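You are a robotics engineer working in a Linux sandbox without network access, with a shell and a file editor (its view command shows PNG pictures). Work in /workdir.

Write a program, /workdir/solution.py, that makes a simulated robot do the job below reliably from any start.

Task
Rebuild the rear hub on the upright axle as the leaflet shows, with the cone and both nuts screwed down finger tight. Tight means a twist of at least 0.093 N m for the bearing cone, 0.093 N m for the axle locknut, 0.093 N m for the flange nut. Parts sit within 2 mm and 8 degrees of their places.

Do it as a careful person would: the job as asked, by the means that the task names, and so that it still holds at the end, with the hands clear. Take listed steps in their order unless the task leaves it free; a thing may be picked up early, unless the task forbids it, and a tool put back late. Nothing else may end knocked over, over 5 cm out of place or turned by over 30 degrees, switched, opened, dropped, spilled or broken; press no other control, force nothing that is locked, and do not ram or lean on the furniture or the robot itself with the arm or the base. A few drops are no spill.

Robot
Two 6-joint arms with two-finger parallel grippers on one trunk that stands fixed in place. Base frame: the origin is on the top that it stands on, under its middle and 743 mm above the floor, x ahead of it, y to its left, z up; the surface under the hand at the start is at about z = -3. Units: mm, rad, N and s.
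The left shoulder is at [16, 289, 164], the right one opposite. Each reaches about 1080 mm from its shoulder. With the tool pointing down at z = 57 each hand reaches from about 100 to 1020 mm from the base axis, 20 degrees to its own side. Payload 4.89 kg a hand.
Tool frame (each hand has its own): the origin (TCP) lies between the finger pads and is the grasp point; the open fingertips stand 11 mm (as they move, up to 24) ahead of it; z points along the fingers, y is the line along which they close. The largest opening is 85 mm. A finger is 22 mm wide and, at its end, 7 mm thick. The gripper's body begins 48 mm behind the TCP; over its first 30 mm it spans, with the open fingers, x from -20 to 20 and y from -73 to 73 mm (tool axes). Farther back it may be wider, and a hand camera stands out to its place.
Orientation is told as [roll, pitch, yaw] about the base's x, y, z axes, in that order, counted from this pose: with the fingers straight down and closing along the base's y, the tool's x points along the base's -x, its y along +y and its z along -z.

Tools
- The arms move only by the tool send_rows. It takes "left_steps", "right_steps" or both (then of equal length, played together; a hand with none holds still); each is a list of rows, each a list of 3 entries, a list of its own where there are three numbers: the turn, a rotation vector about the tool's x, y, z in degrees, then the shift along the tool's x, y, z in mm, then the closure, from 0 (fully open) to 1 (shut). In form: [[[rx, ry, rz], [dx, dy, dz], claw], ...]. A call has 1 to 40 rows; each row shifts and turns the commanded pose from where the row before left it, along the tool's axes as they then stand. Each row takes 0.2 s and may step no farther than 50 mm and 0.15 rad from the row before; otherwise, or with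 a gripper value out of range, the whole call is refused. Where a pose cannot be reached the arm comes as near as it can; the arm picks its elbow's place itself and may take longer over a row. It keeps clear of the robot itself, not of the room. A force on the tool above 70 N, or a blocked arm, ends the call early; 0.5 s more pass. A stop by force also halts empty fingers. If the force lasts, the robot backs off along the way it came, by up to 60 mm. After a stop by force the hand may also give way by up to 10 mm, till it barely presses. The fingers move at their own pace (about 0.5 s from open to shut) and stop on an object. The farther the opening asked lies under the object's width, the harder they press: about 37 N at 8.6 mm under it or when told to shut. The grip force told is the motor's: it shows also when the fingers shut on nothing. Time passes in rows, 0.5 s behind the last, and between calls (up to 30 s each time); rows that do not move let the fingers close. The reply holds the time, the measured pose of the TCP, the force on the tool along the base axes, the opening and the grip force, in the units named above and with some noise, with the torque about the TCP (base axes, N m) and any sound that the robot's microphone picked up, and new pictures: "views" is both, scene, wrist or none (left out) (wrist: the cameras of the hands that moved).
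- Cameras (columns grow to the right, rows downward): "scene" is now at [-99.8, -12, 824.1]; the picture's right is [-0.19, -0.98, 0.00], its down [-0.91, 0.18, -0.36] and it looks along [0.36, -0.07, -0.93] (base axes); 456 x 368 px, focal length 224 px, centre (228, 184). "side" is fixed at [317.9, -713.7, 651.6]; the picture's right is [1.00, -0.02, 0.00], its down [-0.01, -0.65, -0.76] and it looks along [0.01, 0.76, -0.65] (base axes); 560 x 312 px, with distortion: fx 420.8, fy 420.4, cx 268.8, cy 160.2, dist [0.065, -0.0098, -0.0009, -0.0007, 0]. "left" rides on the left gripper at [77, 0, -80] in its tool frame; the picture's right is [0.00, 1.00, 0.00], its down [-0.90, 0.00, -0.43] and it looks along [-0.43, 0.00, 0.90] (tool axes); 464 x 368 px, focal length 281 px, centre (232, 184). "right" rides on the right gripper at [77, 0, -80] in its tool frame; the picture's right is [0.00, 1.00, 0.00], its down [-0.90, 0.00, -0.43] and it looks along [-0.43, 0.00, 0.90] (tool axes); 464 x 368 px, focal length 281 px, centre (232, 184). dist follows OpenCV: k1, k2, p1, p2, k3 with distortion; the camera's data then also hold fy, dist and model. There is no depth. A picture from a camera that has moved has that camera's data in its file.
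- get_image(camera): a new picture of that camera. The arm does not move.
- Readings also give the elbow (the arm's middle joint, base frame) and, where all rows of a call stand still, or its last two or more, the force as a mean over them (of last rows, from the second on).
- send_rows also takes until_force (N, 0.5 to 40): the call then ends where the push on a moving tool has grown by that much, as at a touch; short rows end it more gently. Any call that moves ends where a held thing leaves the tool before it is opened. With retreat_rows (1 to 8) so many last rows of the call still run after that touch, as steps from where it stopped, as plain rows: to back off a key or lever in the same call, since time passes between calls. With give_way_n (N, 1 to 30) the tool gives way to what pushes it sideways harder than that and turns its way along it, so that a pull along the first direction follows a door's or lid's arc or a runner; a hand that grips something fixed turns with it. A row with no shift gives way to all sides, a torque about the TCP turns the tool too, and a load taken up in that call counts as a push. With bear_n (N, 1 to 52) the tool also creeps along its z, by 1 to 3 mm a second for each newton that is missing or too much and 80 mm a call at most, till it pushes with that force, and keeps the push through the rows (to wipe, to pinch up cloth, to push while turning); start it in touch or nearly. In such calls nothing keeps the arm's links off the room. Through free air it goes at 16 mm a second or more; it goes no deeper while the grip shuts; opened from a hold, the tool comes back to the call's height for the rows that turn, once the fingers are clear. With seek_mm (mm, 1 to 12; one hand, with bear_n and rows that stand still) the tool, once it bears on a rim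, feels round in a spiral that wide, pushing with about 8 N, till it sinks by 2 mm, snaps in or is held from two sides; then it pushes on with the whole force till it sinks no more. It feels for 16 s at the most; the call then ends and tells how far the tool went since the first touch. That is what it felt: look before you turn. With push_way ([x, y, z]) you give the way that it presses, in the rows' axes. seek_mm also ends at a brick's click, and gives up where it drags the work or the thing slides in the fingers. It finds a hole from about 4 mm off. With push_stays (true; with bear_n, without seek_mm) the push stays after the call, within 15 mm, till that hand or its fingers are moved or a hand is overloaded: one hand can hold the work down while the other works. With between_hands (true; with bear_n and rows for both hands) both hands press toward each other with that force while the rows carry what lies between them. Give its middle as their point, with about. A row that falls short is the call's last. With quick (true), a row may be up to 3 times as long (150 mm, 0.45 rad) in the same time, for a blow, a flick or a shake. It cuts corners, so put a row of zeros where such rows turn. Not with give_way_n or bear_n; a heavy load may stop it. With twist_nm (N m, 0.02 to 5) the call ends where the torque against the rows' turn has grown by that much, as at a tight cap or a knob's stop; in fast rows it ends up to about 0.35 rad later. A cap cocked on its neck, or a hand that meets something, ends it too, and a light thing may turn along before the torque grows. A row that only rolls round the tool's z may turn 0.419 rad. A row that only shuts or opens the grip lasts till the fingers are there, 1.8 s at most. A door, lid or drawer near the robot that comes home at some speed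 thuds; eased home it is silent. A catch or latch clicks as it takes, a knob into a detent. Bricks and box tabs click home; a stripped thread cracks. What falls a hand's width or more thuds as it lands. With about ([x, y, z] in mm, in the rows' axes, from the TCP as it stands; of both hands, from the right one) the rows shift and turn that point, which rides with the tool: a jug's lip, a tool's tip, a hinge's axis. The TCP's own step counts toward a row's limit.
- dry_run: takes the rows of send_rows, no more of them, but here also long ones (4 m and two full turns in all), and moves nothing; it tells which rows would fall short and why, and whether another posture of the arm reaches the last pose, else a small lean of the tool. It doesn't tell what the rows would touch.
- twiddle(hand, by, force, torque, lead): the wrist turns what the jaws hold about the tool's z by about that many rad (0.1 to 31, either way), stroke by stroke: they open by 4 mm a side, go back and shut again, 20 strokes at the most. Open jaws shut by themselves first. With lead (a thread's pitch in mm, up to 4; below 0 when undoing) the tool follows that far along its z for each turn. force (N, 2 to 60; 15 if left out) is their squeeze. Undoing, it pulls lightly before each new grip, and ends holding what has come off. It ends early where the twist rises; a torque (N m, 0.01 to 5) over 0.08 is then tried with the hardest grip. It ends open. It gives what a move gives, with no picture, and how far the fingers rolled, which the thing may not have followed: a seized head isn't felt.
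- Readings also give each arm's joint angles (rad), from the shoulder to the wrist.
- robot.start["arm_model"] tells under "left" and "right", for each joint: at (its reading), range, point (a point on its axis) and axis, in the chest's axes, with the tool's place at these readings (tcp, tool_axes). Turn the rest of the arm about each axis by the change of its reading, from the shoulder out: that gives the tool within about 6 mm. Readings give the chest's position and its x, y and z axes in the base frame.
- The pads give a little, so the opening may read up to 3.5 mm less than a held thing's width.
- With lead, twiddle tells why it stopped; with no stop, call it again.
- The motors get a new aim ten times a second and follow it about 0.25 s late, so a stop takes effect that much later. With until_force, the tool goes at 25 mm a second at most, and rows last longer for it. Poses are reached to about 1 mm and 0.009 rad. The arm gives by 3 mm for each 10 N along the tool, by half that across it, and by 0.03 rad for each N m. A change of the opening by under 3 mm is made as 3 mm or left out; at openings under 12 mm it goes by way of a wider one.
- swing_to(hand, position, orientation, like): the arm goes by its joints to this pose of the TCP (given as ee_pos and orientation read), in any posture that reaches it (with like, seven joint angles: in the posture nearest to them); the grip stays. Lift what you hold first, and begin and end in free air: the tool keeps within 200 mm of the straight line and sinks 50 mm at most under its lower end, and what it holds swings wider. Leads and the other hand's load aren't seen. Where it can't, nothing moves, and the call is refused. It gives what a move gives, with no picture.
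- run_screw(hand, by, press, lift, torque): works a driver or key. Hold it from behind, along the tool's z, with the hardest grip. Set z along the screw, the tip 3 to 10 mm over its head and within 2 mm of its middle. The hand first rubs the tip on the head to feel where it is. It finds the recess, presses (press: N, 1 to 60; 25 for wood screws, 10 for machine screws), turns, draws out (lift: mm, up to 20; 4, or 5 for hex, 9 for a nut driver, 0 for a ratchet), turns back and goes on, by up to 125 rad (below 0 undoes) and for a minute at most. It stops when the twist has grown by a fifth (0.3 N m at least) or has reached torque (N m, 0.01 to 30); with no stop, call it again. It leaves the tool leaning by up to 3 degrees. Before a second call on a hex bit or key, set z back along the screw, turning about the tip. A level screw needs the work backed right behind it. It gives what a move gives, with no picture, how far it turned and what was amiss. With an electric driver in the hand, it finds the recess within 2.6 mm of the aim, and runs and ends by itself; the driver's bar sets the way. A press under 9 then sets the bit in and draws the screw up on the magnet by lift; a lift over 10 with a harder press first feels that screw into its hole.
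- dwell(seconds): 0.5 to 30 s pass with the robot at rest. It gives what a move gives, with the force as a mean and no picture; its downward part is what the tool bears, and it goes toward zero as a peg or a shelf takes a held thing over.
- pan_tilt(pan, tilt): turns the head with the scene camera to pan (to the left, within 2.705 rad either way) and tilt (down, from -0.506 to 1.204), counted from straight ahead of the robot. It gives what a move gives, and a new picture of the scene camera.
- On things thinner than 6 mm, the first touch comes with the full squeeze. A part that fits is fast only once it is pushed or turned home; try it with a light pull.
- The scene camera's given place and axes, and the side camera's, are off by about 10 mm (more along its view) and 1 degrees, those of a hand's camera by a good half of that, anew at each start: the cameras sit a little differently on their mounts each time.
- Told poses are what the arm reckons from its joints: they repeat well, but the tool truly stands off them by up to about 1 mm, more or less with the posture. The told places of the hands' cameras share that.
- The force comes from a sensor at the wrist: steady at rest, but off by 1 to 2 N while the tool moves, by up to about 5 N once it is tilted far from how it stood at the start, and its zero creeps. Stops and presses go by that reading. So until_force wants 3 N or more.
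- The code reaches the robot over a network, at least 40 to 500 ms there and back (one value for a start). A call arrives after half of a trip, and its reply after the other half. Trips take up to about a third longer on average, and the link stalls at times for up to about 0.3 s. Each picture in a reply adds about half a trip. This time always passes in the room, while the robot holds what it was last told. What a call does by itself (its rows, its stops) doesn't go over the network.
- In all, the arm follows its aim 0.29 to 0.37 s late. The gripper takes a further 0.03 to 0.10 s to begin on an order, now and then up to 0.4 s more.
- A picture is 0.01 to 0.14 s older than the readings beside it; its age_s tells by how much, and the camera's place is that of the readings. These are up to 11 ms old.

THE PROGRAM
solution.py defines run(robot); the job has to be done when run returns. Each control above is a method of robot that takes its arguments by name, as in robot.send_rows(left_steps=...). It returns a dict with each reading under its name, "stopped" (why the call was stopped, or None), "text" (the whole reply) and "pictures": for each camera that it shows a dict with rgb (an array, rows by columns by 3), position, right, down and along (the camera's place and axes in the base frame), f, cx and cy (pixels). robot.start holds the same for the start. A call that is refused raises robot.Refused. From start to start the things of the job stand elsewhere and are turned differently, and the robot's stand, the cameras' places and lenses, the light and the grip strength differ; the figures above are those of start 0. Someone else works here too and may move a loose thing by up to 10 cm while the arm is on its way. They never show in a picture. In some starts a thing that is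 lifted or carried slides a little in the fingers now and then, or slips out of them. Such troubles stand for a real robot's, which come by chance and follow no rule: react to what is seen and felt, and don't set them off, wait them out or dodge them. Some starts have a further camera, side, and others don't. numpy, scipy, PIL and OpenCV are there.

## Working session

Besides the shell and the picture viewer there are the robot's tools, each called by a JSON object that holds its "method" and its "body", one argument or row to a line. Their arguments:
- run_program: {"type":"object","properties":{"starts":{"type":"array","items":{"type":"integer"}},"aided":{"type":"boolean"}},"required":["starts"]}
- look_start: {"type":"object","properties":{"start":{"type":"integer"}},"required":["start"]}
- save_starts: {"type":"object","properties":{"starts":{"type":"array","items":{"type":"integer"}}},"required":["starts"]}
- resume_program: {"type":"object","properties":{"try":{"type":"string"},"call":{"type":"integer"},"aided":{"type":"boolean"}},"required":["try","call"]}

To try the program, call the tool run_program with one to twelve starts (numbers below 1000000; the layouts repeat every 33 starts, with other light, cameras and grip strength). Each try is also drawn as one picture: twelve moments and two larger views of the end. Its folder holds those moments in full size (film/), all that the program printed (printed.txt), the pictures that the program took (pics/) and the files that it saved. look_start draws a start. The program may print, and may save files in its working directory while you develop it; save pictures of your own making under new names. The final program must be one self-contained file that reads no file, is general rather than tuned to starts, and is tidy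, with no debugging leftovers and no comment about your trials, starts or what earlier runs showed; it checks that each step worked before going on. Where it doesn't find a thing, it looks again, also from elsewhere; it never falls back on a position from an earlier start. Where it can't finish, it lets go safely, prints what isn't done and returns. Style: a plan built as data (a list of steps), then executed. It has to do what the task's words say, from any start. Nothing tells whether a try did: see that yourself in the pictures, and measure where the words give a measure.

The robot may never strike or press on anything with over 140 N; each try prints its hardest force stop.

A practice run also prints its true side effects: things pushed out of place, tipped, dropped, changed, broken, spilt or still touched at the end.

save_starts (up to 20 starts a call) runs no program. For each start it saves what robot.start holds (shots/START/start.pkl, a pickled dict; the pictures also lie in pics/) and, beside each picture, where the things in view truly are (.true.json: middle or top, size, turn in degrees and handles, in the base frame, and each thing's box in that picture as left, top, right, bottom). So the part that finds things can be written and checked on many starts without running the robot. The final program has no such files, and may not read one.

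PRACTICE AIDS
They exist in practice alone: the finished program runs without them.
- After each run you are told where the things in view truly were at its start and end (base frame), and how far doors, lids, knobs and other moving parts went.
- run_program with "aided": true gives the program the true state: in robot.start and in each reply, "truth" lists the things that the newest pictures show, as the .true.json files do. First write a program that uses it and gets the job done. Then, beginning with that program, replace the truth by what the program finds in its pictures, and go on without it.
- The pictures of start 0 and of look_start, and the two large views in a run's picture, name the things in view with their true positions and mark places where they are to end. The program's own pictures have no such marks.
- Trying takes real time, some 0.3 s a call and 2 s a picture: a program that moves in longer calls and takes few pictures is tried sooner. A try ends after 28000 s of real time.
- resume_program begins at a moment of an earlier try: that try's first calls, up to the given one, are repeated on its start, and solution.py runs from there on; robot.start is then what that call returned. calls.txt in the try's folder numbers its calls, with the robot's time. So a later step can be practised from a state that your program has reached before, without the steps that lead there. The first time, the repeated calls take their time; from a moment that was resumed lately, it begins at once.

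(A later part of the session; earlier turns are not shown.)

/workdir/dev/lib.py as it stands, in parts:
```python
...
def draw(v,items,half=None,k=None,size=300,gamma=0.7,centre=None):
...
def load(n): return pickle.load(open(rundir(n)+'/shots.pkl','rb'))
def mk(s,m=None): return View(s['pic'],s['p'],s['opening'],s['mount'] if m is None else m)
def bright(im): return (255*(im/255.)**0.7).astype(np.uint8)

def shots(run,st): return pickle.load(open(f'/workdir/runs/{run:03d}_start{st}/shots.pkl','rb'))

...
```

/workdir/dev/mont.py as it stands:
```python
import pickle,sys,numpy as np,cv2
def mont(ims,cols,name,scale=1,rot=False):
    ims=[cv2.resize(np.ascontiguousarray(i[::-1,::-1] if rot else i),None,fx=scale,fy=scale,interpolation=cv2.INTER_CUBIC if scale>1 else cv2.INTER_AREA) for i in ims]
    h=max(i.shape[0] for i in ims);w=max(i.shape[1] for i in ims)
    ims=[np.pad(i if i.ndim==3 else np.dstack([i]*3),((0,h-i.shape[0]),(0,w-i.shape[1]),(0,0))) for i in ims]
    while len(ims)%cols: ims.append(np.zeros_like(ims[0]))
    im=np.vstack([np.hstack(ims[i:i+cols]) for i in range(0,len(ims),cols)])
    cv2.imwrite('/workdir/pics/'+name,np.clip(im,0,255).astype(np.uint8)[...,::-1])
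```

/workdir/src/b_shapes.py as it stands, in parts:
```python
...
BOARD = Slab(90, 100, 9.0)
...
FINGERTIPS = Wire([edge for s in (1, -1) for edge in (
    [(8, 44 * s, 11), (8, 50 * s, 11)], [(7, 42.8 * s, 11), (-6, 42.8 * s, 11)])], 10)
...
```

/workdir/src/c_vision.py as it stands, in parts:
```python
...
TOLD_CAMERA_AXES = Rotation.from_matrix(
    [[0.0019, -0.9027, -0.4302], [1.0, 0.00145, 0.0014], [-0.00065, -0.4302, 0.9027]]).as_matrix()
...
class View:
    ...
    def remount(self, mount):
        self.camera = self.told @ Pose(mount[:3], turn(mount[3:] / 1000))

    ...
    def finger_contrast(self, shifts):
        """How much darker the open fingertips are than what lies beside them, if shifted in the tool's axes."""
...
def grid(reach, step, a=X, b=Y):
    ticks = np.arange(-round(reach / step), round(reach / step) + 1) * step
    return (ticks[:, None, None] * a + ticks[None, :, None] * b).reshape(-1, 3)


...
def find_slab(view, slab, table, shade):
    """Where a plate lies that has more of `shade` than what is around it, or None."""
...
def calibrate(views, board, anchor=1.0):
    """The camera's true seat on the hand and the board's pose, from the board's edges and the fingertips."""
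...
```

```bash
cd /workdir && sed -n 1,380p src/g_job.py
```

```text
# ---------------------------------------------------------------- the job

OTHER = {"left": "right", "right": "left"}
ATTEMPTS = 10
TIGHT, FIRM = 0.11, 0.17  # N m: the least twist that counts as tight, and the twist aimed for
LOOKOUTS = [(190, 0, 290, 0), (220, 130, 290, 75), (330, 80, 300, 135), (400, 230, 330, 20), (400, 0, 330, 0),
            (400, -230, 330, -20), (220, -130, 290, -75), (330, -80, 300, -110)]  # x, y, z and yaw of the right hand


class OutOfReach(Trouble):
    """The working hand has no room or no reach for something."""


class Job:
    def __init__(self, robot):
        self.robot, self.bench = robot, Bench()
        self.hands = {name: Hand(robot, name) for name in OTHER}
        self.hand, self.first_scan = None, {}
        self.chosen, self.unlucky = None, []  # the last pose chosen, and those that led to a mishap in this step

    # ------------------------------------------------------------ getting about

    def use(self, name):
        """Makes this the working hand and puts the other one out of its way."""
        self.hands[OTHER[name]].park()
        self.hand = self.hands[name]
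        self.hand.unpark()

    def hands_for(self, step, place, shunned):
        """The hands' names, first the one that works best at this place: an arm is cramped near its own base."""
        def cost(name):
            away = np.linalg.norm(flat(place - self.hands[name].base))
            return max(0, 340 - away, away - 780) + 10 * (name == step.board) + 1000 * (name == shunned)

        return sorted(OTHER, key=cost)

    def route(self, goal):
        """Straight to `goal` if that is near and clear, else up, across and down."""
        hand, bench = self.hand, self.bench
        start = hand.aim
        if np.linalg.norm(flat(goal.pos - start.pos)) < 2 and np.allclose(goal.rot, start.rot, atol=0.03):
            return [goal]
        if np.linalg.norm(goal.pos - start.pos) < 120 and not hand.held:
            if all(self.crowding(pose, opening) < 1.5 for pose in hand.path([goal]) for opening in (OPEN, hand.asked)):
                return [goal]
        near_leaflet = max(bench.leaflet.into(hand.bulk(pose, OPEN)[0][:7])[:, 0].max() for pose in (start, goal)) > 60
        level = bench.table + (LEAFLET[2] if near_leaflet else AXLE_HEIGHT) + max(map(hand.depth, (start, goal))) + 12
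        return [hand.lifted(level), Pose(at_height(goal.pos, max(goal.pos[2], level)), goal.rot), goal]

    def crowding(self, pose, opening, but=None):
        """How much the hand lacks of ample room at this pose; infinite if it would hit something."""
        hand = self.hand
        if abs(hand.yaw(pose) - hand.pan(pose)) > 160 or pose.tilt < 120:
            return np.inf
        middles, radii = hand.bulk(pose, opening)
        room = self.bench.room(np.vstack([middles, hand.fingers(pose, opening)]), but)
        bulk, fingers = room[:len(radii)] - radii, room[len(radii):]
        if self.at_axle(pose):
            fingers[:] = np.inf
        if fingers.min() < -1.2 or bulk.min() < 0:
            return np.inf
        return (np.maximum(1 - fingers / 6, 0) ** 2).sum() / 3 + (np.maximum(1 - bulk / 30, 0) ** 2).sum()

    def at_axle(self, pose):
        return np.linalg.norm(flat(pose.out(20 * UP) - self.bench.plate.pos)) < 20

    def choose(self, options, opening, but=None):
        """Of the (cost, pose) options, the cheapest and roomiest that the working hand can get to."""
        hand = self.hand
        costs = [cost + self.crowding(pose, opening, but) + abs(hand.yaw(pose)) / 1000
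                 + 4 * sum(pose.near(other, 40, 35) for other in self.unlucky) for cost, pose in options]
        for index in np.argsort(costs)[:80]:
            if np.isfinite(costs[index]) and hand.reaches(*self.route(options[index][1])):
                log('chose', hand.yaw(options[index][1]), 180 - options[index][1].tilt, options[index][0], costs[index], min(costs))
                self.chosen = options[index][1]
                return self.chosen
        log('none', np.sort(costs)[:10])
        raise OutOfReach(f"the {hand.name} hand cannot get there")

    # ------------------------------------------------------------ looking

    def survey(self):
        """Learns where everything stands; each hand looks at the board across from it."""
        bench = self.bench
        for name in OTHER:
            self.use(name)
            self.measure_board()
            self.measure_stand()
        bench.pegs = [(bench.home(step).pos + 2 * UP, step.shape.radius - 3) for step in PLAN if step.home[2]]
        bench.places = {step: bench.home(step) for step in PLAN if not step.loose}
        self.first_scan = self.scan()
        for step in PLAN:
            if step.loose:
                bench.places[step] = best_of(bench.sightings(step, list(self.first_scan.values()))).pose
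                log('sighted', step.name, bench.places[step].out(step.shape.centre), bench.places[step].tilt)

    def overviews(self):
        hand = self.hand
        hand.asked = OPEN
        for place in ((230, -150, 330), (210, -220, 340), (290, -100, 380), (200, 0, 380)):
            yield hand.look(hand.lifted(330), hand.overhead(*place))

    def measure_board(self):
        """Calibrates the hand's camera over a board, which also tells where the board and the table's top are."""
        hand, bench = self.hand, self.bench
        for overview in self.overviews():
            board = find_slab(overview, BOARD, bench.table, paleness).pose
            if board is None:
                continue
            views = [hand.look(Pose(at_height(board.pos, 240), facing(yaw))) for yaw in (-60, 60, 0)]
            hand.mount, board = calibrate([overview, *views], board, 2)
            log('mount', hand.mount, board.pose.pos, board.pose.yaw, board.match)
            if board.match > 0.6:
                bench.boards[OTHER[hand.name]], bench.table = board.pose, board.pose.pos[2] - BOARD.height
                return
        raise Trouble(f"the {OTHER[hand.name]} board was not found")

    def measure_stand(self):
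        """Finds the axle's stand, the leaflet behind it and the axle's tip."""
        hand, bench, end = self.hand, self.bench, self.bench.bare_axle()
        for overview in self.overviews():
            plate = find_slab(overview, PLATE, bench.table, blueness).pose
            if plate is None:
                continue
            bench.plate = refine([overview], PLATE, plate, [9, 9, 0, 0, 0, 5], reaches=(6, 3, 2, 2)).pose
            bench.leaflet = bench.leaflet or find_leaflet(overview, at_height(bench.plate.pos, bench.table)).pose
            tip = at_height(bench.plate.pos, bench.table + AXLE_HEIGHT)
            views = [hand.look(Pose(tip + 38 * UP, facing(yaw))) for yaw in (-50, 50, 0)]
            fit = slide(views, end, Pose(tip - end.height * UP), grid(6, 0.4))
            fit = refine(views, end, fit.pose, [2, 2, 2, 0.3, 0.3, 0])
            log('axle', fit.pose.out(end.height * UP), fit.pose.out(end.height * UP) - tip, fit.match)
            if fit.match > 0.4:
                hand.tip = fit.pose.out(end.height * UP)
                return
        raise Trouble("the axle was not found")

    def check_axle(self, views):
        """Follows the stand if it has been shifted; tells whether it has."""
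        hand, end, tip = self.hand, self.bench.bare_axle(), self.hand.tip
        fit = slide(views, end, Pose(tip - end.height * UP), grid(4, 0.4))
        fit = refine(views, end, fit.pose, [2, 2, 0, 0, 0, 0], reaches=(2, 1.5, 1.5))
        log('axlecheck', fit.pose.out(end.height * UP) - tip, fit.match)
        if fit.match > 0.3 and np.linalg.norm(flat(fit.pose.pos - tip)) < 1.2:
            return False
        self.measure_stand()
        self.hands[OTHER[hand.name]].tip += flat(hand.tip - tip)
        return True

    def views_of(self, top, count, earlier=()):
        """Close pictures, from different sides, of what lies under `top`."""
        hand, views = self.hand, list(earlier)
        hand.asked = OPEN
        while len(views) < count:
            sides = [hand.yaw(view.tool) for view in views]
            options = [(lift / 100 + 3 * sum(max(0, 1 - abs(wrap(yaw - side)) / 80) for side in sides),
                        Pose(top + lift * UP, facing(yaw))) for lift in (50, 100, 170) for yaw in range(-180, 180, 20)]
            views.append(hand.look(*self.route(self.choose(options, OPEN))))
        return views

    def inspect(self, step, guess):
        """The pose of the part that is thought to lie at `guess`, or None if it is not there."""
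        bench, shape = self.bench, step.shape
        middle = guess.out(shape.centre)
        top = middle + shape.half_height(guess.rot) * UP
        views = self.views_of(top, 2)
        if not step.loose and np.linalg.norm(guess.pos - bench.home(step).pos) < 5:
            fit = refine(views, shape, slide(views, shape, bench.home(step), grid(4, 0.5)).pose, [2, 2, 0.5, 0, 0, 3])
            log('peg', fit.pose.pos - guess.pos, fit.match)
            if fit.match > 0.45:
                return fit.pose
        views = self.views_of(top, 3, views)
        fit = recognise(views, shape, middle, bench.table)
        pose, middle = fit.pose, fit.pose.out(shape.centre)
        rivals = [refine(views, other.shape, slide(views, other.shape, place, grid(4, 0.5)).pose, [2, 2, 1, 0, 0, 3]).match
                  for other, place in bench.places.items()
                  if other is not step and np.linalg.norm(flat(place.pos - middle)) < other.shape.radius + 3]
        log('recognised', middle, pose.tilt, fit.match, rivals, truth(self, step, middle))
        if fit.match < max([0.35 + 0.08 * pose.axis[2] ** 2, *rivals]) + 0.03 or pose.tilt > shape.steepest:
            return None
        if pose.tilt > 90 and not step.one_way:
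            pose = shape.flipped(pose)
        tilt = min((pose.tilt, 0, 180), key=lambda level: abs(level - pose.tilt) or 5)
        level = Pose(middle, about(UP, heading(pose.axis)) @ about(Y, tilt))
        if shape.flats:
            level = level.spun(heading(pose.rot[:, 0] @ level.rot))
        return refine(views, shape, level @ Pose(-shape.centre), [1, 1, 1, 0, 0, 0], reaches=(2, 1.5)).pose

    def scan(self):
        """Pictures of the whole bench, under the names of the hand and the lookout."""
        hand, views = self.hand, {}
        hand.asked = OPEN
        for x, y, z, yaw in LOOKOUTS:
            pose = Pose(np.array([x, -hand.side * y, z]), facing(-hand.side * yaw))
            with suppress(OutOfReach):
                views[hand.name, x, y] = hand.look(*self.route(self.choose([(0, pose)], OPEN)))
        return views

    def guesses(self, step):
        """Where to look for a part: where it was last seen, where something has turned up, where its like is seen."""
        bench = self.bench
        if step in bench.places:
            yield bench.places[step]
            del bench.places[step]
        for name in ("right", "left"):
            self.use(name)
            views = self.scan()
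            for fit in bench.sightings(step, list(views.values()), [self.first_scan.get(key) for key in views]):
                log('guess', fit.pose.out(step.shape.centre), fit.pose.tilt, fit.match)
                yield fit.pose

    def find(self, step, shunned):
        """Measures the part with the hand that is to take it."""
        for guess in self.guesses(step):
            for name in self.hands_for(step, guess.pos, shunned):
                self.use(name)
                with suppress(OutOfReach):
                    pose = self.inspect(step, guess)
                    if pose is None:
                        break
                    self.bench.places[step] = pose
                    return pose
        raise Trouble("it was not found")

    # ------------------------------------------------------------ taking and laying down

    def grips(self, step, pose, leans, heights):
        """Options for holding the part, with the hand leaning so against its axis and the fingertips so high on it."""
        options = []
        for spin, (rank, lean) in product(range(0, 360, 15), enumerate(leans)):
            rot = pose.rot @ facing(spin, lean)
            askew = abs(wrap(spin - 30, 60)) if step.shape.flats else 0
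            cost = 1.5 * rank + (askew / 15) ** 3 + 3 * abs(rot[2, 1]) + 30 * max(0, rot[2, 2] + 0.7)
            if abs(rot[2, 1]) < 0.4:
                options += [(cost + 2 * higher + aside,
                             Pose(pose.out(tips * UP) - rot @ (across, 0, finger_length(step.width)), rot))
                            for higher, tips in enumerate(heights)
                            for aside, across in ([(0, 8)] if step.lean else [(0, 0), (1.5, -4), (1.5, 4)])]
        return options

    def grasp(self, step, pose, options):
        """Shuts the fingers on the part; returns the way out."""
        hand, shape = self.hand, step.shape
        grip = self.choose(options, step.width + 12, step)
        way = unit(UP - grip.rot[2, 1] * grip.rot[:, 1])
        top = pose.out(shape.centre)[2] + shape.half_height(-pose.rot)
        dip = top - hand.fingers(grip, step.width)[:, 2].min()
        hand.asked = step.width + 12
        view = hand.look(*self.route(grip.shifted((dip + 10) * way)))
        if not self.at_axle(grip):
            fit = refine([view], shape, pose, [1, 1, 0, 0, 0, 0])
            log('still there', fit.pose.pos - pose.pos, fit.match)
            if fit.match < 0.25:
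                raise Trouble("it has moved")
        # A part so thin that the fingers barely pass it is taken from the floor that it lies on.
        further = 3.0 if dip < 3 else 0.0
        if hand.feel(-(dip + 6) * way, 5, 3) or hand.feel(-(4 + further) * way, 3.5, 0.8):
            short = (hand.pose.pos - grip.pos) @ way
            log('touched', short, hand.force)
            if short > 2.5:
                raise Trouble("the fingers came down on something")
        hand.jaws(step.width + 4)
        hand.asked = step.width - (step.pinch / 2 if further else step.pinch)
        view = hand.look()
        log('grasped', hand.opening, hand.squeeze)
        if not hand.holds(step.width):
            raise Trouble("the fingers missed it")
        held = view.tool.inverse() @ pose
        lean = np.degrees(np.arctan2(held.axis[0], -held.axis[2]))
        hand.held = Pose(held.pos * [1, 0, 1], facing(30, lean).T)
        inhand(self, step, view)
        return way

    def take(self, step, pose, options):
        way = self.grasp(step, pose, options)
        self.hand.move(self.hand.aim.shifted(15 * way), step=6)

    def take_for_axle(self, step, pose):
        leans = [step.lean] if step.lean else [0, -15, 15]
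        flush = 2.2 if step.lean else 0.4
        heights = [step.tips, flush if step.tips < flush else min(step.tips + 3, step.shape.height - 3)]
        self.take(step, pose, self.grips(step, pose, leans + [-30, -42, -50, -58] * bool(pose.tilt > 30), heights))

    def lay_down(self, step, tilt):
        """Lays the held part on a free spot with its axis tilted so."""
        hand, shape = self.hand, step.shape
        rests = [shape.resting(spot, about(UP, yaw) @ about(Y, sign * tilt) @ about(UP, -30))
                 for spot in self.bench.free_spots(step) for yaw in range(0, 360, 20) for sign in (1, -1)]
        options = [(np.linalg.norm(rest.pos - hand.aim.pos) / 500, rest.shifted(12 * UP) @ hand.held.inverse())
                   for rest in rests]
        hand.move(*self.route(self.choose(options, step.width + 12, step)))
        hand.feel(-18 * UP, 3.5, 1)
        self.bench.places[step] = hand.pose @ hand.held
        hand.release(step.width + 12)
        hand.move(hand.aim.shifted(70 * UP))

    def turn_over(self, step, pose):
        """Lays a part that stands on its head on its side."""
        tips = max(step.shape.height / 2 + 1, 9)
        self.take(step, pose, self.grips(step, step.shape.flipped(pose), [48, 40], [tips, tips + 3]))
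        self.lay_down(step, 95)

    def let_go(self, step):
        """Frees the working hand after a mishap, without dropping anything."""
        hand = self.hand
        hand.follow([], rest=2)
        if hand.held and hand.holds(step.width):
            part = hand.pose @ hand.held
            if not (self.at_axle(hand.pose) and part.pos[2] < hand.tip[2] - 2):
                hand.move(hand.aim.shifted(20 * UP))
                return self.lay_down(step, 0 if hand.held.tilt > 115 else 95)
        hand.release(max(hand.opening, step.width + 10))
        hand.move(hand.lifted(hand.tip[2] + 45))

    # ------------------------------------------------------------ at the axle

    def seat(self, step, high=0.0):
        return self.hand.tip + (step.seat + high - AXLE_HEIGHT) * UP

    def thread_on(self, step):
        """Brings the held part over the axle and slips it over the tip."""
        hand = self.hand
        options = [(0, Pose(self.seat(step, step.gap), about(UP, yaw)) @ hand.held.inverse())
                   for yaw in range(0, 360, 15)]
        over = self.choose(options, step.width + 16, step).shifted((AXLE_HEIGHT - step.seat - step.gap + 3) * UP)
        inhand(self, step, hand.look(*self.route(over.shifted(17 * UP))))
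        for _ in range(2):
            for _ in range(4):
                hand.move(over, step=8)
                if np.linalg.norm(flat(hand.foot() - hand.tip)) < 0.45:
                    break
            if not hand.holds(step.width):
                raise Trouble("it slipped out of the fingers")
            if hand.feel(-8 * UP, 5, 1):
                log('blocked', hand.foot() - hand.tip)
                hand.seek()
            log('entered', hand.foot() - hand.tip)
            inhand(self, step, hand.look())
            if hand.foot()[2] < hand.tip[2] - 2.5:
                return
            hand.move(hand.lifted(over.pos[2] + 10), step=15)
        raise Trouble("it would not go over the axle")

    def lower(self, step):
        """Slides the held part down the axle till it bears, and lets go of it."""
        hand = self.hand
        seat = at_height(hand.foot(), self.seat(step)[2])

        def high():
            return hand.foot()[2] - seat[2]

        for force in (5, step.press, step.press, step.press):
            stages = [level for level in (step.gap + 25, step.gap + 11) if level < high() - 3]
            if not any(hand.feel(seat + level * UP - hand.foot(), 6, 4) for level in stages):
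                hand.feel(-max(high() + 2 + 0.4 * force, 1) * UP, force, 1)
            log('down', hand.foot() - self.seat(step), hand.force)
            if high() < step.gap + 1.5 or not hand.holds(step.width):
                break
            hand.seek()
        hand.release(step.width + 10)

    def feel_on_axle(self, step):
        """How high the part stands over its seat, felt with the fingertips; None if it is not on the axle."""
        hand = self.hand
        top = self.seat(step, step.shape.height + finger_length(step.feeler))
        over = Pose(top + (5 + step.gap) * UP, facing(hand.yaw(hand.aim) if hand.aim.tilt > 178 else 0))
        hand.asked = max(hand.asked, step.width + 8)
        hand.move(*self.route(over), step=25)
        hand.jaws(step.feeler)
        hand.feel(-(9 + step.gap) * UP, 4, 0.8)
        high = hand.pose.pos[2] - top[2]
        log('felt', high, hand.force, hand.opening)
        hand.move(hand.aim.shifted(4 * UP), step=10)
        hand.jaws(step.width + 10)
        return high if high > -min(step.shape.height / 2, 2.5) else None

    def axle_views(self, step):
        """Pictures of the axle from two sides, taken in the same way throughout a step."""
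        self.use(OTHER[step.board])
        hand = self.hand
        hand.move(hand.lifted(hand.tip[2] + hand.depth(hand.aim) + 12))
```

```bash
cd /workdir && sed -n '381,$p' src/g_job.py; cat dev/full.py dev/drop.py dev/l.sh dev/s.sh dev/build.sh
```

```text
        hand.asked = OPEN
        return [hand.look(*self.route(Pose(hand.tip + 42 * UP, facing(yaw)) @ Pose(15 * X))) for yaw in (-45, 45)]

    def see_on_axle(self, step, before):
        """How high the part stands over its seat, seen from two sides; None if its seat looks as it did before."""
        shape, seat, views = step.shape, Pose(self.seat(step)), self.axle_views(step)
        face = seat.out(shape.rim(0.75 * shape.radius, 0.85 * shape.height)[0])
        change = [np.abs(new.colours(face) - old.colours(face)).max(1).mean() for new, old in zip(views, before)]
        fit = slide(views, shape, seat, np.arange(-2, 14, 0.5)[:, None] * UP)
        fit = refine(views, shape, fit.pose, [1, 1, 1, 0, 0, 0], reaches=(2, 1.5, 1.5))
        log('seen', fit.pose.pos - seat.pos, fit.match, 'change', np.array(change), views[0].index, before[0].index)
        return (fit.pose.pos - seat.pos)[2] if min(change) > 0.9 else None

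    def screw(self, step, high):
        """Runs a threaded part down to its seat; returns how high it then stands."""
        hand = self.hand
        for _ in range(8):
            self.straddle(step, high + 1)
            stopped = "stopped:" in hand.twiddle(float(np.clip(2 * np.pi / PITCH * (high + 1), 6, 16)), torque=FIRM)
            was, high = high, self.feel_on_axle(step)
            if high is None:
                raise Trouble("it came off the axle")
            if high < step.slack and (stopped or was - high < 0.4):
                break
        return high

    def straddle(self, step, high):
        """Sets the open fingers round the part on the axle, with the wrist free to turn far clockwise."""
        hand = self.hand
        place = self.seat(step, high + max(step.tips, 1.5) + finger_length(step.width))
        rot = facing(hand.pan(hand.aim) + 55)
        hand.move(Pose(hand.aim.pos, rot), Pose(place, rot), step=10)

    def tighten(self, step, high):
        """Turns on slowly with the hardest grip and measures the twist; a quick stroke only seems tight."""
        hand = self.hand
        self.straddle(step, high)
        idle, twists = hand.torque[2], [0, 0]
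        hand.jaws(0)
        while len(twists) < 24 and sorted(twists)[-2] < FIRM:
            if hand.follow([hand.aim.spun(0.5 * row) for row in range(1, 11)]):
                break
            twists.append(hand.torque[2] - idle)
        log('twists', np.array(twists[2:]), idle, hand.squeeze)
        hand.release(step.width + 10)
        if sorted(twists)[-2] < TIGHT:
            raise Trouble("it did not come tight")

    def fetch(self, step, shunned):
        """Finds the part and takes it so that it can go on the axle the right way up."""
        pose = self.find(step, shunned)
        if pose.tilt > 125:
            self.turn_over(step, pose)
            pose = self.find(step, shunned)
        self.take_for_axle(step, pose)

    def settle(self, step, before):
        """Makes sure that the part sits in its place; tells whether it is on the axle at all."""
        high = self.feel_on_axle(step) if step.feeler else self.see_on_axle(step, before)
        if high is None:
            return False
        hand = self.hand
        self.bench.places.pop(step, None)
        if step.threaded:
            high = self.screw(step, high)
        elif high > step.slack:
            pose = Pose(self.seat(step, high))
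            self.grasp(step, pose, self.grips(step, pose, [step.lean], [step.tips]))
            self.lower(step)
        if high > step.slack:
            raise Trouble(f"it stands {high:.1f} mm over its seat")
        if step.threaded:
            self.tighten(step, high)
        if step.feeler:
            hand.tip = hand.tip + 0.7 * high * UP
        self.bench.fitted[step] = Pose(self.seat(step))
        hand.look(hand.lifted(hand.tip[2] + 42)); show(self, step)
        return True

    def carry_out(self, step):
        taken, shunned, before, reason = False, None, None, "it did not stay on the axle"
        self.unlucky = []
        for _ in range(ATTEMPTS):
            try:
                if not taken:
                    before = self.axle_views(step)
                    if self.check_axle(before):
                        before = self.axle_views(step)
                    self.fetch(step, shunned)
                    taken = True
                    self.thread_on(step)
                    self.lower(step)
                if self.settle(step, before):
                    return
                taken = False
            except (Trouble, self.robot.Refused) as trouble:
                log('TROUBLE', trouble)
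                reason, shunned = str(trouble), self.hand.name if isinstance(trouble, OutOfReach) else None
                self.unlucky.append(self.chosen)
                with suppress(Trouble):
                    self.let_go(step)
        raise Trouble(reason)


def run(robot):
  job=Job(robot)
  try:
    if 'BLOB' in globals(): restore(job,BLOB)
    else: TAG[0]='survey'; job.survey()
    for i,step in enumerate(PLAN[:globals().get('UPTO',14)]):
        if step in job.bench.fitted: continue
        TAG[0]=step.name; log('=====',step.name); checkpoint(job,i)
        job.carry_out(step)
    job.hand.move(job.hand.lifted(330)); print('DONE')
  except Trouble as e: print('GAVE UP',e)
  finally: dump()

def run(robot):
  job=Job(robot); rng=np.random.default_rng(int(robot.start['left_ee_pos'][0]*10))
  try:
    TAG[0]='survey'; job.survey(); checkpoint(job,'s')
    for i in rng.permutation(14)[:5]:
        step=PLAN[i]; TAG[0]=step.name; log('=====',step.name)
        dropped=False; shunned=None; job.unlucky=[]
        for k in range(5):
            try:
                job.fetch(step,shunned); h=job.hand
                if not dropped:
                    h.move(h.lifted(rng.uniform(120,250))); h.asked=step.width+6; h.held=None
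                    h.follow([h.aim.shifted(12*j*unit(flat(h.tip-h.aim.pos))) for j in range(1,5)]); dropped=True; log('DROPPED'); continue
                options = [(0, Pose(job.seat(step, step.gap), about(UP, yaw)) @ h.held.inverse()) for yaw in range(0, 360, 15)]
                over = job.choose(options, step.width + 16, step).shifted((AXLE_HEIGHT - step.seat - step.gap + 20) * UP)
                inhand(job,step,h.look(*job.route(over))); log('RECOVERED',k); job.lay_down(step,0); break
            except (Trouble,robot.Refused) as t:
                log('TROUBLE',t); shunned=job.hand.name if isinstance(t,OutOfReach) else None; job.unlucky.append(job.chosen)
                with suppress(Trouble): job.let_go(step)
                if 'not found' in str(t): print('lost',step.name); break
        else: print('failed',step.name)
  except Trouble as e: print('GAVE UP',e)
  finally: dump()
#!/bin/bash
# l.sh run start : condensed log
awk '/^   #/{ if ($0 ~ /heard|short|left the|leaves|slid|twi|roll/) print substr($0,1,420); next} /^CHECKPOINT|^chose|T axle stand/{next} {print substr($0,1,160)}' /workdir/runs/$(printf %03d $1)_start$2/log.txt
#!/bin/bash
# s.sh run start "step" [n] [raw]: log of one step
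f=$(ls /workdir/runs/$(printf %03d $1)_start$2/log.txt)
if [ -n "$5" ]; then awk -v s="===== $3" 'index($0,"=====")==1{f=(index($0,s)==1)} f' $f | cut -c1-190 | head -${4:-30}
else awk -v s="===== $3" 'index($0,"=====")==1{f=(index($0,s)==1)} f' $f | awk '/^   #/{ if ($0 ~ /heard|short|left the|leaves|slid|twi|roll|lean/) print substr($0,1,260); next} /^CHECKPOINT|^chose/{next} {print substr($0,1,150)}' | head -${4:-30}; fi
#!/bin/bash
cd /workdir; cat src/[a-x]_*.py src/y_log.py "$@" > solution.py; python3 -m py_compile solution.py
```

```bash
cd /workdir && cat runs/028_start6/log.txt | cut -c1-170; ls runs/028_start6 runs/028_start6/pics; cat dev/lib.py
```

```text
   # -1 l 0.0 [545.2 133.  336.4] F [ 0.1  0.  -0.2] Tz 0.01 o 85.1 0.0
   # 0 r 0.0 [ 554.3 -366.1  272.7] F [0.1 0.1 0.1] Tz 0.0 o 85.1 0.2
   # 1 r 6.0 [ 100.2 -185.   689.8] F [ 0.4 -0.5 -0.3] Tz 0.01 o 85.1 0.1
   # 2 l 10.4 [ 230.1 -150.   331. ] F [ 0.2  0.5 -0.2] Tz 0.03 o 85.1 0.0
   # 3 l 14.7 [ 294.1 -228.4  240.1] F [-0.2  0.4  0.2] Tz 0.03 o 85.1 0.1
   # 4 l 20.6 [ 294.3 -228.3  239.8] F [-0.3  0.3 -0.1] Tz 0.03 o 85.1 0.0
   # 5 l 24.4 [ 294.2 -228.1  239.6] F [-0.1  0.1  0. ] Tz 0.01 o 85.1 0.1
mount [  5.71 -10.98  27.5    1.61  -4.41   1.79] [ 299.1  -229.65  -36.4 ] 0.7 0.97
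   # 6 l 31.0 [ 230.  -150.1  329.7] F [ 0.4 -0.2 -0.2] Tz 0.03 o 85.1 0.0
   # 7 l 35.3 [289.8 -31.4 193.6] F [-0.1 -0.2  0. ] Tz 0.03 o 85.1 0.0
   # 8 l 40.5 [290.  -31.7 193.2] F [-0.1 -0.1  0.4] Tz 0.05 o 85.1 0.0
   # 9 l 43.9 [289.8 -31.7 193.7] F [ 0.1 -0.3 -0.2] Tz 0.04 o 85.1 0.1
axle [288.83 -32.42 157.89] [-0.65 -0.55  2.3 ] 0.62
   # 10 l 50.5 [ 99.2 186.3 689.1] F [ 0.5 -0.1  0. ] Tz 0.04 o 85.1 0.1
   # 11 r 54.9 [ 330.2 -150.2  399.6] F [-0.1 -0.5  1. ] Tz 0.03 o 85.1 0.0
   # 12 r 58.8 [228.9 149.4 330. ] F [-0.2 -0.2  0.8] Tz 0.02 o 85.1 0.1
   # 13 r 63.1 [567.4  87.2 240.6] F [-1.1  0.6  2.7] Tz 0.03 o 85.1 0.1
   # 14 r 69.1 [567.3  87.9 240.6] F [-0.5 -0.4  0.2] Tz 0.01 o 85.1 0.0
   # 15 r 72.9 [568.1  87.6 240.2] F [ 0.1 -0.4  0.1] Tz 0.02 o 85.1 0.0
mount [ 1.66  1.34  0.58  0.18  3.1  -3.77] [568.7   88.2  -33.56] 1.66 0.28
   # 16 r 80.7 [210.4 219.3 340.8] F [0.6 0.1 0.7] Tz 0.02 o 85.1 0.1
   # 17 r 84.8 [309.3 157.  240.4] F [-0.2  0.5  1. ] Tz 0.02 o 85.1 0.1
   # 18 r 90.8 [309.1 157.2 240. ] F [0.3 0.2 0.5] Tz 0.01 o 85.1 0.0
   # 19 r 94.6 [309.  157.2 240.4] F [0.5 0.  0.8] Tz 0.01 o 85.1 0.0
mount [-0.76  5.03 -5.01 39.94  8.61 -4.28] [296.76 165.5  -44.72] 2.17 0.48
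   # 20 r 100.2 [289.4 100.1 380.3] F [0.4 0.3 0.2] Tz 0.0 o 85.1 0.1
   # 21 r 104.4 [278.2 180.1 240.1] F [0.  0.1 0.9] Tz 0.02 o 85.1 0.2
   # 22 r 110.4 [277.9 180.1 239.8] F [-0.1 -0.3  0.3] Tz 0.0 o 85.1 0.1
   # 23 r 114.2 [277.8 180.1 239.6] F [-0.1  0.2  0.9] Tz 0.02 o 85.1 0.1
mount [ 2.26  1.59  0.54  2.46 -1.18 -2.73] [277.73 179.27 -27.51] -2.34 0.27
   # 24 r 121.2 [199.7   0.5 379.9] F [ 0.   0.4 -0.2] Tz 0.02 o 85.1 0.0
   # 25 r 126.2 [603.  116.6 240.5] F [-1.4  0.4  3. ] Tz 0.07 o 86.1 0.9
   # 26 r 132.2 [602.4 115.5 240. ] F [-1.1 -0.6  0.2] Tz -0.04 o 85.1 0.1
   # 27 r 135.9 [603.1 116.9 239.8] F [ 0.  -0.3  0.2] Tz 0.0 o 85.1 0.0
mount [ 0.96  1.91 -3.52 11.53 -1.77 -2.64] [606.71 121.75 -45.86] 7.22 0.18
runs/028_start6:
calls.txt
film
film.png
log.txt
pics
printed.txt
shots.pkl
solution.py

runs/028_start6/pics:
000_left.json
000_left.png
000_right.json
000_right.png
000_scene.json
000_scene.png
000_side.json
000_side.png
003_left.json
003_left.png
004_left.json
004_left.png
006_left.json
006_left.png
008_left.json
008_left.png
009_left.json
009_left.png
011_left.json
011_left.png
012_left.json
012_left.png
014_left.json
014_left.png
018_right.json
018_right.png
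020_right.json
020_right.png
021_right.json
021_right.png
023_right.json
023_right.png
024_right.json
024_right.png
026_right.json
026_right.png
027_right.json
027_right.png
029_right.json
029_right.png
030_right.json
030_right.png
032_right.json
032_right.png
033_right.json
033_right.png
035_right.json
035_right.png
036_right.json
036_right.png
038_right.json
038_right.png
039_right.json
039_right.png
041_right.json
041_right.png
import glob,pickle,sys,time
from mont import mont
exec(''.join(open(f).read() for f in sorted(glob.glob('/workdir/src/[a-x]_*.py'))))
np.set_printoptions(precision=2,suppress=True,linewidth=200)
def draw(v,items,half=None,k=None,size=300,gamma=0.7,centre=None):
    sh,po=items[0]
    c=v.project(po.out(sh.centre)) if centre is None else v.project(centre)
    if half is None: half=int(np.abs(v.trace(sh,po)[1]-c).max()*1.3+4)
    k=size/(2*half)
    M=np.array([[-k,0,k*c[0]+size/2],[0,-k,k*c[1]+size/2]])
    im=cv2.warpAffine(v.rgb,M,(size,size),flags=cv2.INTER_CUBIC)
    im=(255*(np.clip(im,0,255)/255)**gamma).astype(np.uint8)
    for (sh,po),col in zip(items,[(0,255,255),(255,0,255),(255,255,0)]*9):
        for p in v.trace(sh,po)[1]@M[:,:2].T+M[:,2]: cv2.circle(im,(int(round(p[0])),int(round(p[1]))),1,col,-1)
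    return im
def rundir(n): return glob.glob(f'/workdir/runs/{n:03d}_*')[0]
def load(n): return pickle.load(open(rundir(n)+'/shots.pkl','rb'))
def mk(s,m=None): return View(s['pic'],s['p'],s['opening'],s['mount'] if m is None else m)
def bright(im): return (255*(im/255.)**0.7).astype(np.uint8)

def shots(run,st): return pickle.load(open(f'/workdir/runs/{run:03d}_start{st}/shots.pkl','rb'))

ST=[0,7,8,9,11,13,15,16,22,26,27,28]
def group(run,st,name):
    S=[s for s in shots(run,st) if s['tag']==name]
    if not S: return None,None
    return [mk(s) for s in S[-3:]],[t for t in S[-1]['truth'] if t['name']==name][0]
```

```bash
cd /workdir && cat runs/028_start6/printed.txt | cut -c1-300 | head -30; grep -h "^mount" runs/02[5-8]*/log.txt | cut -c1-120 | head -80; cd dev; cat > t1.py <<'E'
from lib import *
S=shots(28,6)
for t in S[0]['truth']: print(t['name'],t['centre'],t.get('foot_top_z'))
print(len(S))
ims=[bright(np.asarray(s['pic']['rgb'])) for s in [S[0],S[1],S[3],S[8],S[12],S[15]]]
cv2.imwrite('/tmp/a.png',np.vstack([np.hstack(ims[:3]),np.hstack(ims[3:])])[...,::-1])
E
python3 t1.py
```

```text
GAVE UP the left board was not found
mount [ 3.73 -1.46  7.82  2.13 -2.41  4.97] [ 262.89 -204.89    6.61] -3.19 0.98
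mount [ 1.72  3.8  -0.62  5.06 -1.44 -3.51] [268.43 216.49   6.31] 2.32 0.85
mount [ 3.87  4.93  6.79 -1.38  3.04 -8.36] [ 251.07 -232.95    0.48] -18.79 0.99
mount [-0.71  5.62  6.09  8.12 -6.97  3.63] [287.46 187.28  -0.3 ] -2.28 0.89
mount [ 0.8   0.4   2.56 -3.33  3.62  5.91] [ 293.94 -256.53    2.26] -0.57 0.99
mount [  3.72  -0.08  -0.28   9.21 -10.55   3.48] [298.69 157.14   2.7 ] -0.57 0.85
mount [ 5.1  -2.76  2.63  5.93 -1.79 -2.74] [ 241.32 -113.1    -0.02] 7.13 0.99
mount [ 1.98 -4.58  2.03 -5.03  0.61 -8.79] [269.17 299.99  -0.05] -9.65 0.91
mount [-3.93 -0.75  6.7  11.58  0.99 -2.68] [ 291.14 -146.86   -0.31] -8.99 0.99
mount [-2.71 -6.88 -0.52  7.18  8.14 11.19] [344.23 259.35   0.05] -2.73 0.89
mount [ 1.94 -1.37 -6.55 -7.82 -3.01 -1.44] [ 304.92 -203.48    7.65] -0.85 0.97
mount [  6.05  -4.     5.22  -0.05 -12.92  -4.82] [340.14 220.34   8.4 ] -1.2 0.89
mount [  3.55  -1.21  -8.63  10.92 -12.55  -3.43] [ 295.97 -192.82    4.21] 9.29 0.99
mount [  1.24   7.27  -1.9    3.64  -2.01 -10.6 ] [282.02 230.82   4.42] -0.93 0.87
mount [-2.18 -9.4   1.02  4.34 -5.23  2.09] [ 212.85 -250.22    8.07] -5.57 0.99
mount [ 3.14 -3.21  4.06  1.89 -3.69  5.72] [308.8  154.3    7.48] -4.58 0.87
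mount [-2.14  0.86  7.7   0.47 -9.45  1.79] [ 220.85 -253.15    1.01] -17.88 0.99
mount [ 3.84  4.77  1.91 -8.08  8.33  4.5 ] [318.89 146.47   1.29] -12.67 0.88
mount [-2.24  1.94 -7.92  4.8   0.7   3.93] [ 213.75 -252.57    7.02] -5.56 0.95
mount [-0.67  5.32 -1.79 15.53 -0.99 -3.51] [308.97 163.4    7.56] -11.81 0.87
mount [-0.27 -7.98  0.25  4.05 -4.52 -0.01] [ 245.83 -237.79    4.49] -13.76 0.99
mount [-0.48 -0.   -0.58  4.65  5.82 -2.92] [324.02 161.78   4.38] -8.47 0.89
mount [ 0.75 -1.1   1.17  0.89 -5.66 -3.7 ] [ 248.56 -216.48    4.94] 3.91 0.99
mount [-0.    0.44 -6.86 12.79 -5.35 -1.79] [304.28 187.25   5.55] -5.84 0.88
mount [ 3.52  3.   -1.69  6.53 -5.37 -7.13] [ 318.78 -239.05    7.38] 2.56 0.99
mount [  0.69   1.77  -2.39   6.09  -0.91 -10.01] [320.08 179.59   7.57] 3.75 0.9
mount [ 1.8   0.62  5.75 -4.69  2.12  5.87] [ 342.95 -159.84    4.38] 5.73 0.99
mount [-3.47 -0.66  9.86  3.09  5.97 -4.39] [301.09 255.88   3.97] 6.95 0.89
mount [ -6.46  -2.35  -4.04   8.53  -2.26 -14.13] [ 299.46 -210.99    7.79] 8.5 0.99
mount [ 0.37  4.97  8.35 -1.09 -1.77  0.74] [313.31 209.99   7.95] 4.83 0.82
mount [-4.61  0.39 -4.24 -1.52 -4.77 -5.54] [297.94 -96.8    3.86] -1.42 0.99
mount [ 4.41 -0.1   0.15 -7.92 -4.86 -2.4 ] [264.64 328.72   4.66] 6.08 0.89
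mount [ 1.5   1.36  3.17 14.58 -6.68 -1.05] [ 245.8  -243.33    5.24] -12.33 0.98
mount [-0.26  4.33  9.1  -5.2  -7.55  8.12] [334.35 165.26   5.6 ] -12.35 0.89
mount [  5.71 -10.98  27.5    1.61  -4.41   1.79] [ 299.1  -229.65  -36.4 ] 0.7 0.97
mount [ 1.66  1.34  0.58  0.18  3.1  -3.77] [568.7   88.2  -33.56] 1.66 0.28
mount [-0.76  5.03 -5.01 39.94  8.61 -4.28] [296.76 165.5  -44.72] 2.17 0.48
mount [ 2.26  1.59  0.54  2.46 -1.18 -2.73] [277.73 179.27 -27.51] -2.34 0.27
mount [ 0.96  1.91 -3.52 11.53 -1.77 -2.64] [606.71 121.75 -45.86] 7.22 0.18
hub shell [330.0, 239.0, 41.0] [1.0, 81.0]
freehub body [169.0, 161.0, 10.0] [-8.0, 28.0]
wide shim [235.0, 246.0, 10.0] [9.0, 11.0]
ball cage [237.0, 174.0, 12.0] [9.0, 15.0]
dust seal [239.0, 108.0, 12.0] [9.0, 14.0]
ball cage [358.0, -161.0, 12.0] [9.0, 15.0]
dust seal [360.0, -297.0, 12.0] [9.0, 14.0]
axle spacer [298.0, -162.0, 13.0] [9.0, 17.0]
thin washer [299.0, -230.0, 10.0] [9.0, 11.0]
thin washer [300.0, -298.0, 10.0] [9.0, 11.0]
serrated washer [239.0, -231.0, 10.0] [9.0, 12.0]
bearing cone [175.0, -213.0, 1.0] [-8.0, 10.0]
axle locknut [238.0, -163.0, 12.0] [9.0, 15.0]
flange nut [240.0, -299.0, 15.0] [9.0, 20.0]
axle stand [289.0, -33.0, 93.0] [-8.0, 193.0]
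nut board [299.0, -230.0, 2.0] [-8.0, 12.0]
24
```

View /tmp/a.png

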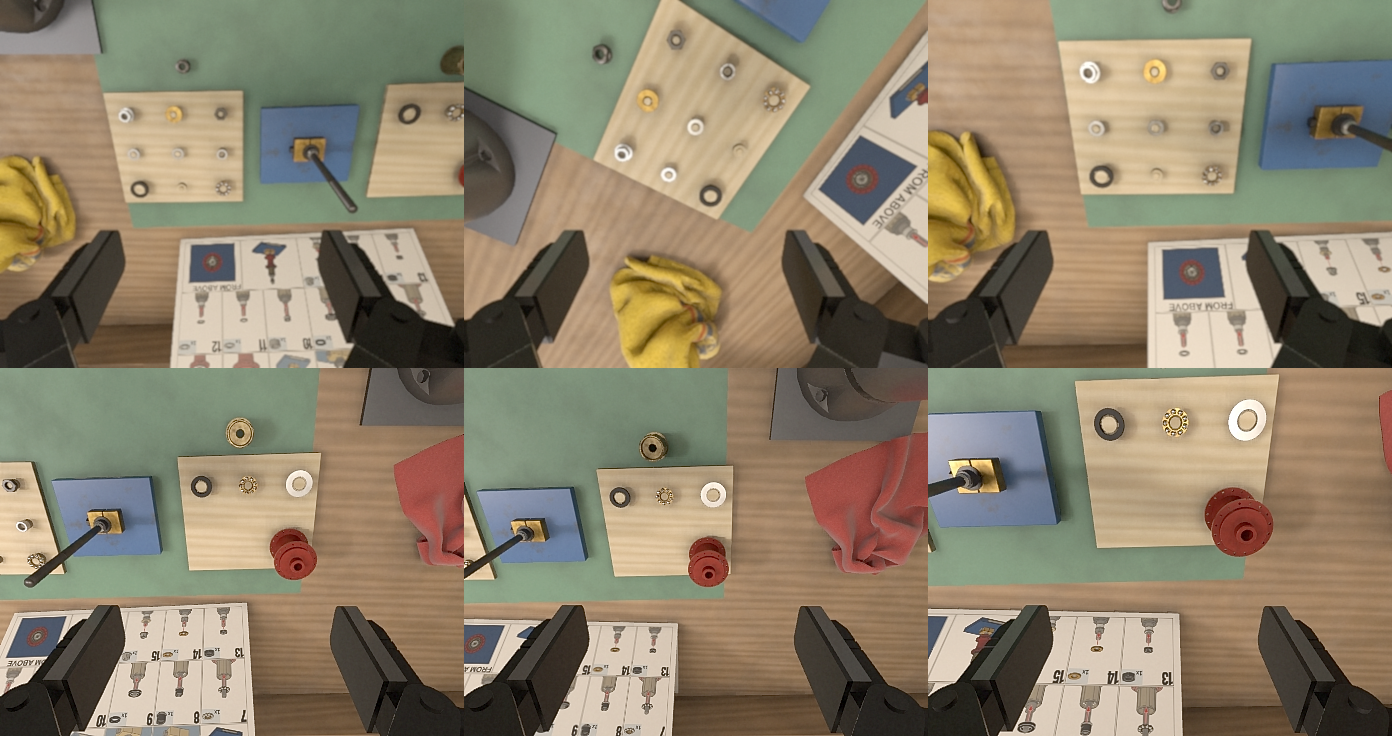

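```bash
cd /workdir/dev; cat > t1.py <<'E'
from lib import *
S=shots(28,6)
views=[mk(s,np.zeros(6)) for s in S[:4]]
shifts = grid(16, 0.6, Y, np.array([0.77, 0, 0.64]))
for d in np.arange(-27, 28, 3):
    depth=d*np.array([-0.6, 0, 0.8])
    score=sum(view.finger_contrast(shifts + depth) for view in views)
    print(d,shifts[score.argmax()]+depth,-(shifts[score.argmax()]+depth)@TOLD_CAMERA_AXES,score.max())
board=find_slab(views[0],BOARD,-5,paleness).pose
print(board.pos)
import scipy.optimize as so
def ls(f,x,**k):
    r=so.least_squares(f,x,**k); print(x,r.x); return r
import lib; lib.least_squares=ls
print(calibrate(views,board,2))
ims=[]
for m in (np.zeros(6),S[5]['mount']):
  for v in views[:2]:
    v.remount(m); ims.append(draw(v,[(FINGERTIPS,v.tool)],size=700,half=150)[250:450])
cv2.imwrite('/tmp/a.png',np.vstack(ims)[...,::-1])
E
python3 t1.py
```

```text
-27 [  4.19  -6.6  -31.58] [ 6.57 -9.8  30.32] 1.9689983
-24 [  1.93  -5.4  -29.57] [  5.38 -10.97  27.53] 2.9283738
-21 [ 14.91   6.   -14.88] [-6.04  7.05 19.84] 1.2972052
-18 [ 13.57 -13.2  -12.1 ] [13.17  7.07 16.78] 1.1351526
-15 [ 11.77 -12.    -9.7 ] [11.97  6.47 13.83] 1.253849
-12 [  9.97 -11.4   -7.3 ] [11.38  5.88 10.89] 1.2802975
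-9 [ 8.17  1.2  -4.9 ] [-1.22  5.27  7.93] 1.2248826
-6 [ 6.83 -9.   -2.11] [8.99 5.27 4.86] 1.0424106
-3 [ 4.57 -1.2  -0.1 ] [1.19 4.09 2.06] 1.1359444
0 [ 3.23 -3.    2.69] [ 3.    4.08 -1.03] 1.4443552
3 [ 1.43 -3.6   5.09] [ 3.6   3.49 -3.97] 1.7865016
6 [-0.37 -4.8   7.49] [ 4.81  2.9  -6.91] 2.5878775
9 [-2.17 -6.    9.89] [ 6.01  2.31 -9.85] 1.9573224
12 [-3.97 -7.2  12.29] [  7.22   1.72 -12.79] 1.7437218
15 [-5.77 -8.4  14.69] [  8.42   1.13 -15.73] 1.430513
18 [-7.1  -9.6  17.47] [  9.62   1.12 -18.82] 1.3345101
21 [ -8.9  -10.8   19.87] [ 10.83   0.53 -21.75] 1.359355
24 [-10.7  -12.    22.27] [ 12.03  -0.06 -24.69] 1.3966105
27 [-12.5  -13.2   24.67] [ 13.24  -0.65 -27.63] 1.3623958
[ 294.31 -228.56    4.  ]
[   5.38  -10.97   27.53    0.      0.      0.    294.31 -228.56    4.      0.  ] [   4.58  -10.73   27.25    5.28    4.82   -1.65  297.6  -228.36  -28.24    0.92]
[   4.58  -10.73   27.25    5.28    4.82   -1.65  297.6  -228.36  -28.24    0.92] [   5.71  -10.98   27.51    1.57   -4.37    1.79  299.1  -229.64  -36.43    0.7 ]
[   5.71  -10.98   27.51    1.57   -4.37    1.79  299.1  -229.64  -36.43    0.7 ] [   5.72  -10.99   27.51    1.58   -4.45    1.88  299.1  -229.65  -36.41    0.69]
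[   5.72  -10.99   27.51    1.58   -4.45    1.88  299.1  -229.65  -36.41    0.69] [   5.71  -10.98   27.5     1.61   -4.41    1.79  299.1  -229.65  -36.4     0.7 ]
(array([  5.71, -10.98,  27.5 ,   1.61,  -4.41,   1.79]), Fit(pose=Pose(pos=array([ 299.1 , -229.65,  -36.4 ]), rot=array([[ 1.  , -0.01,  0.  ],
       [ 0.01,  1.  ,  0.  ],
       [ 0.  ,  0.  ,  1.  ]])), match=0.9665154727243442))
```

View /tmp/a.png

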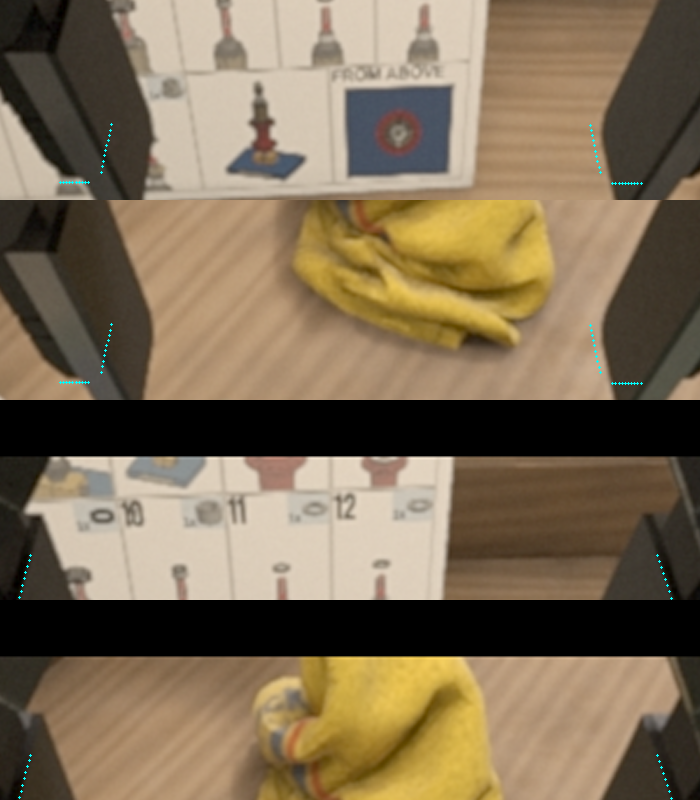

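{"method": "save_starts", "body": {
  "starts": [40,41,42,43,44,45,46,47,48,49,50,51,52,53,54,55,56,57,58,59]
}}

```text
shots/40: start.pkl, pics/000_scene.true.json, pics/000_right.true.json, pics/000_left.true.json, pics/000_side.true.json
shots/41: start.pkl, pics/000_scene.true.json, pics/000_right.true.json, pics/000_left.true.json, pics/000_side.true.json
shots/42: start.pkl, pics/000_scene.true.json, pics/000_right.true.json, pics/000_left.true.json, pics/000_side.true.json
shots/43: start.pkl, pics/000_scene.true.json, pics/000_right.true.json, pics/000_left.true.json, pics/000_side.true.json
shots/44: start.pkl, pics/000_scene.true.json, pics/000_right.true.json, pics/000_left.true.json, pics/000_side.true.json
shots/45: start.pkl, pics/000_scene.true.json, pics/000_right.true.json, pics/000_left.true.json, pics/000_side.true.json
shots/46: start.pkl, pics/000_scene.true.json, pics/000_right.true.json, pics/000_left.true.json, pics/000_side.true.json
shots/47: start.pkl, pics/000_scene.true.json, pics/000_right.true.json, pics/000_left.true.json, pics/000_side.true.json
shots/48: start.pkl, pics/000_scene.true.json, pics/000_right.true.json, pics/000_left.true.json, pics/000_side.true.json
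shots/49: start.pkl, pics/000_scene.true.json, pics/000_right.true.json, pics/000_left.true.json, pics/000_side.true.json
shots/50: start.pkl, pics/000_scene.true.json, pics/000_right.true.json, pics/000_left.true.json, pics/000_side.true.json
shots/51: start.pkl, pics/000_scene.true.json, pics/000_right.true.json, pics/000_left.true.json, pics/000_side.true.json
shots/52: start.pkl, pics/000_scene.true.json, pics/000_right.true.json, pics/000_left.true.json, pics/000_side.true.json
shots/53: start.pkl, pics/000_scene.true.json, pics/000_right.true.json, pics/000_left.true.json, pics/000_side.true.json
shots/54: start.pkl, pics/000_scene.true.json, pics/000_right.true.json, pics/000_left.true.json, pics/000_side.true.json
shots/55: start.pkl, pics/000_scene.true.json, pics/000_right.true.json, pics/000_left.true.json, pics/000_side.true.json
shots/56: start.pkl, pics/000_scene.true.json, pics/000_right.true.json, pics/000_left.true.json, pics/000_side.true.json
shots/57: start.pkl, pics/000_scene.true.json, pics/000_right.true.json, pics/000_left.true.json, pics/000_side.true.json
shots/58: start.pkl, pics/000_scene.true.json, pics/000_right.true.json, pics/000_left.true.json, pics/000_side.true.json
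shots/59: start.pkl, pics/000_scene.true.json, pics/000_right.true.json, pics/000_left.true.json, pics/000_side.true.json
```

```bash
cd /workdir/dev; ls ../shots | wc -l; cat > t1.py <<'E'
from lib import *
d=pickle.load(open('/workdir/shots/6/start.pkl','rb'))
print(d.keys())
import json
zs=[]
for n in range(60):
    f=glob.glob(f'/workdir/shots/{n}/pics/*scene.true.json')
    if not f: continue
    T=json.load(open(f[0]))
    T=T if isinstance(T,list) else T.get('things',T)
    zs.append([t for t in T if t['name']=='axle stand'][0]['foot_top_z'][0])
print(zs)
E
python3 t1.py
```

```text
60
dict_keys(['stopped', 'text', 'clock', 'left_ee_pos', 'left_orientation', 'left_wrist_force', 'left_wrist_torque', 'left_opening', 'left_finger_force', 'left_joint angles', 'left_elbow', 'right_ee_pos', 'right_orientation', 'right_wrist_force', 'right_wrist_torque', 'right_opening', 'right_finger_force', 'right_joint angles', 'right_elbow', 'chest position', 'chest axes', 'pictures', 'arm_model'])Traceback (most recent call last):
  File "/workdir/dev/t1.py", line 11, in <module>
    zs.append([t for t in T if t['name']=='axle stand'][0]['foot_top_z'][0])
              ~~~~~~~~~~~~~~~~~~~~~~~~~~~~~~~~~~~~~~~~~^^^
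IndexError: list index out of range
```

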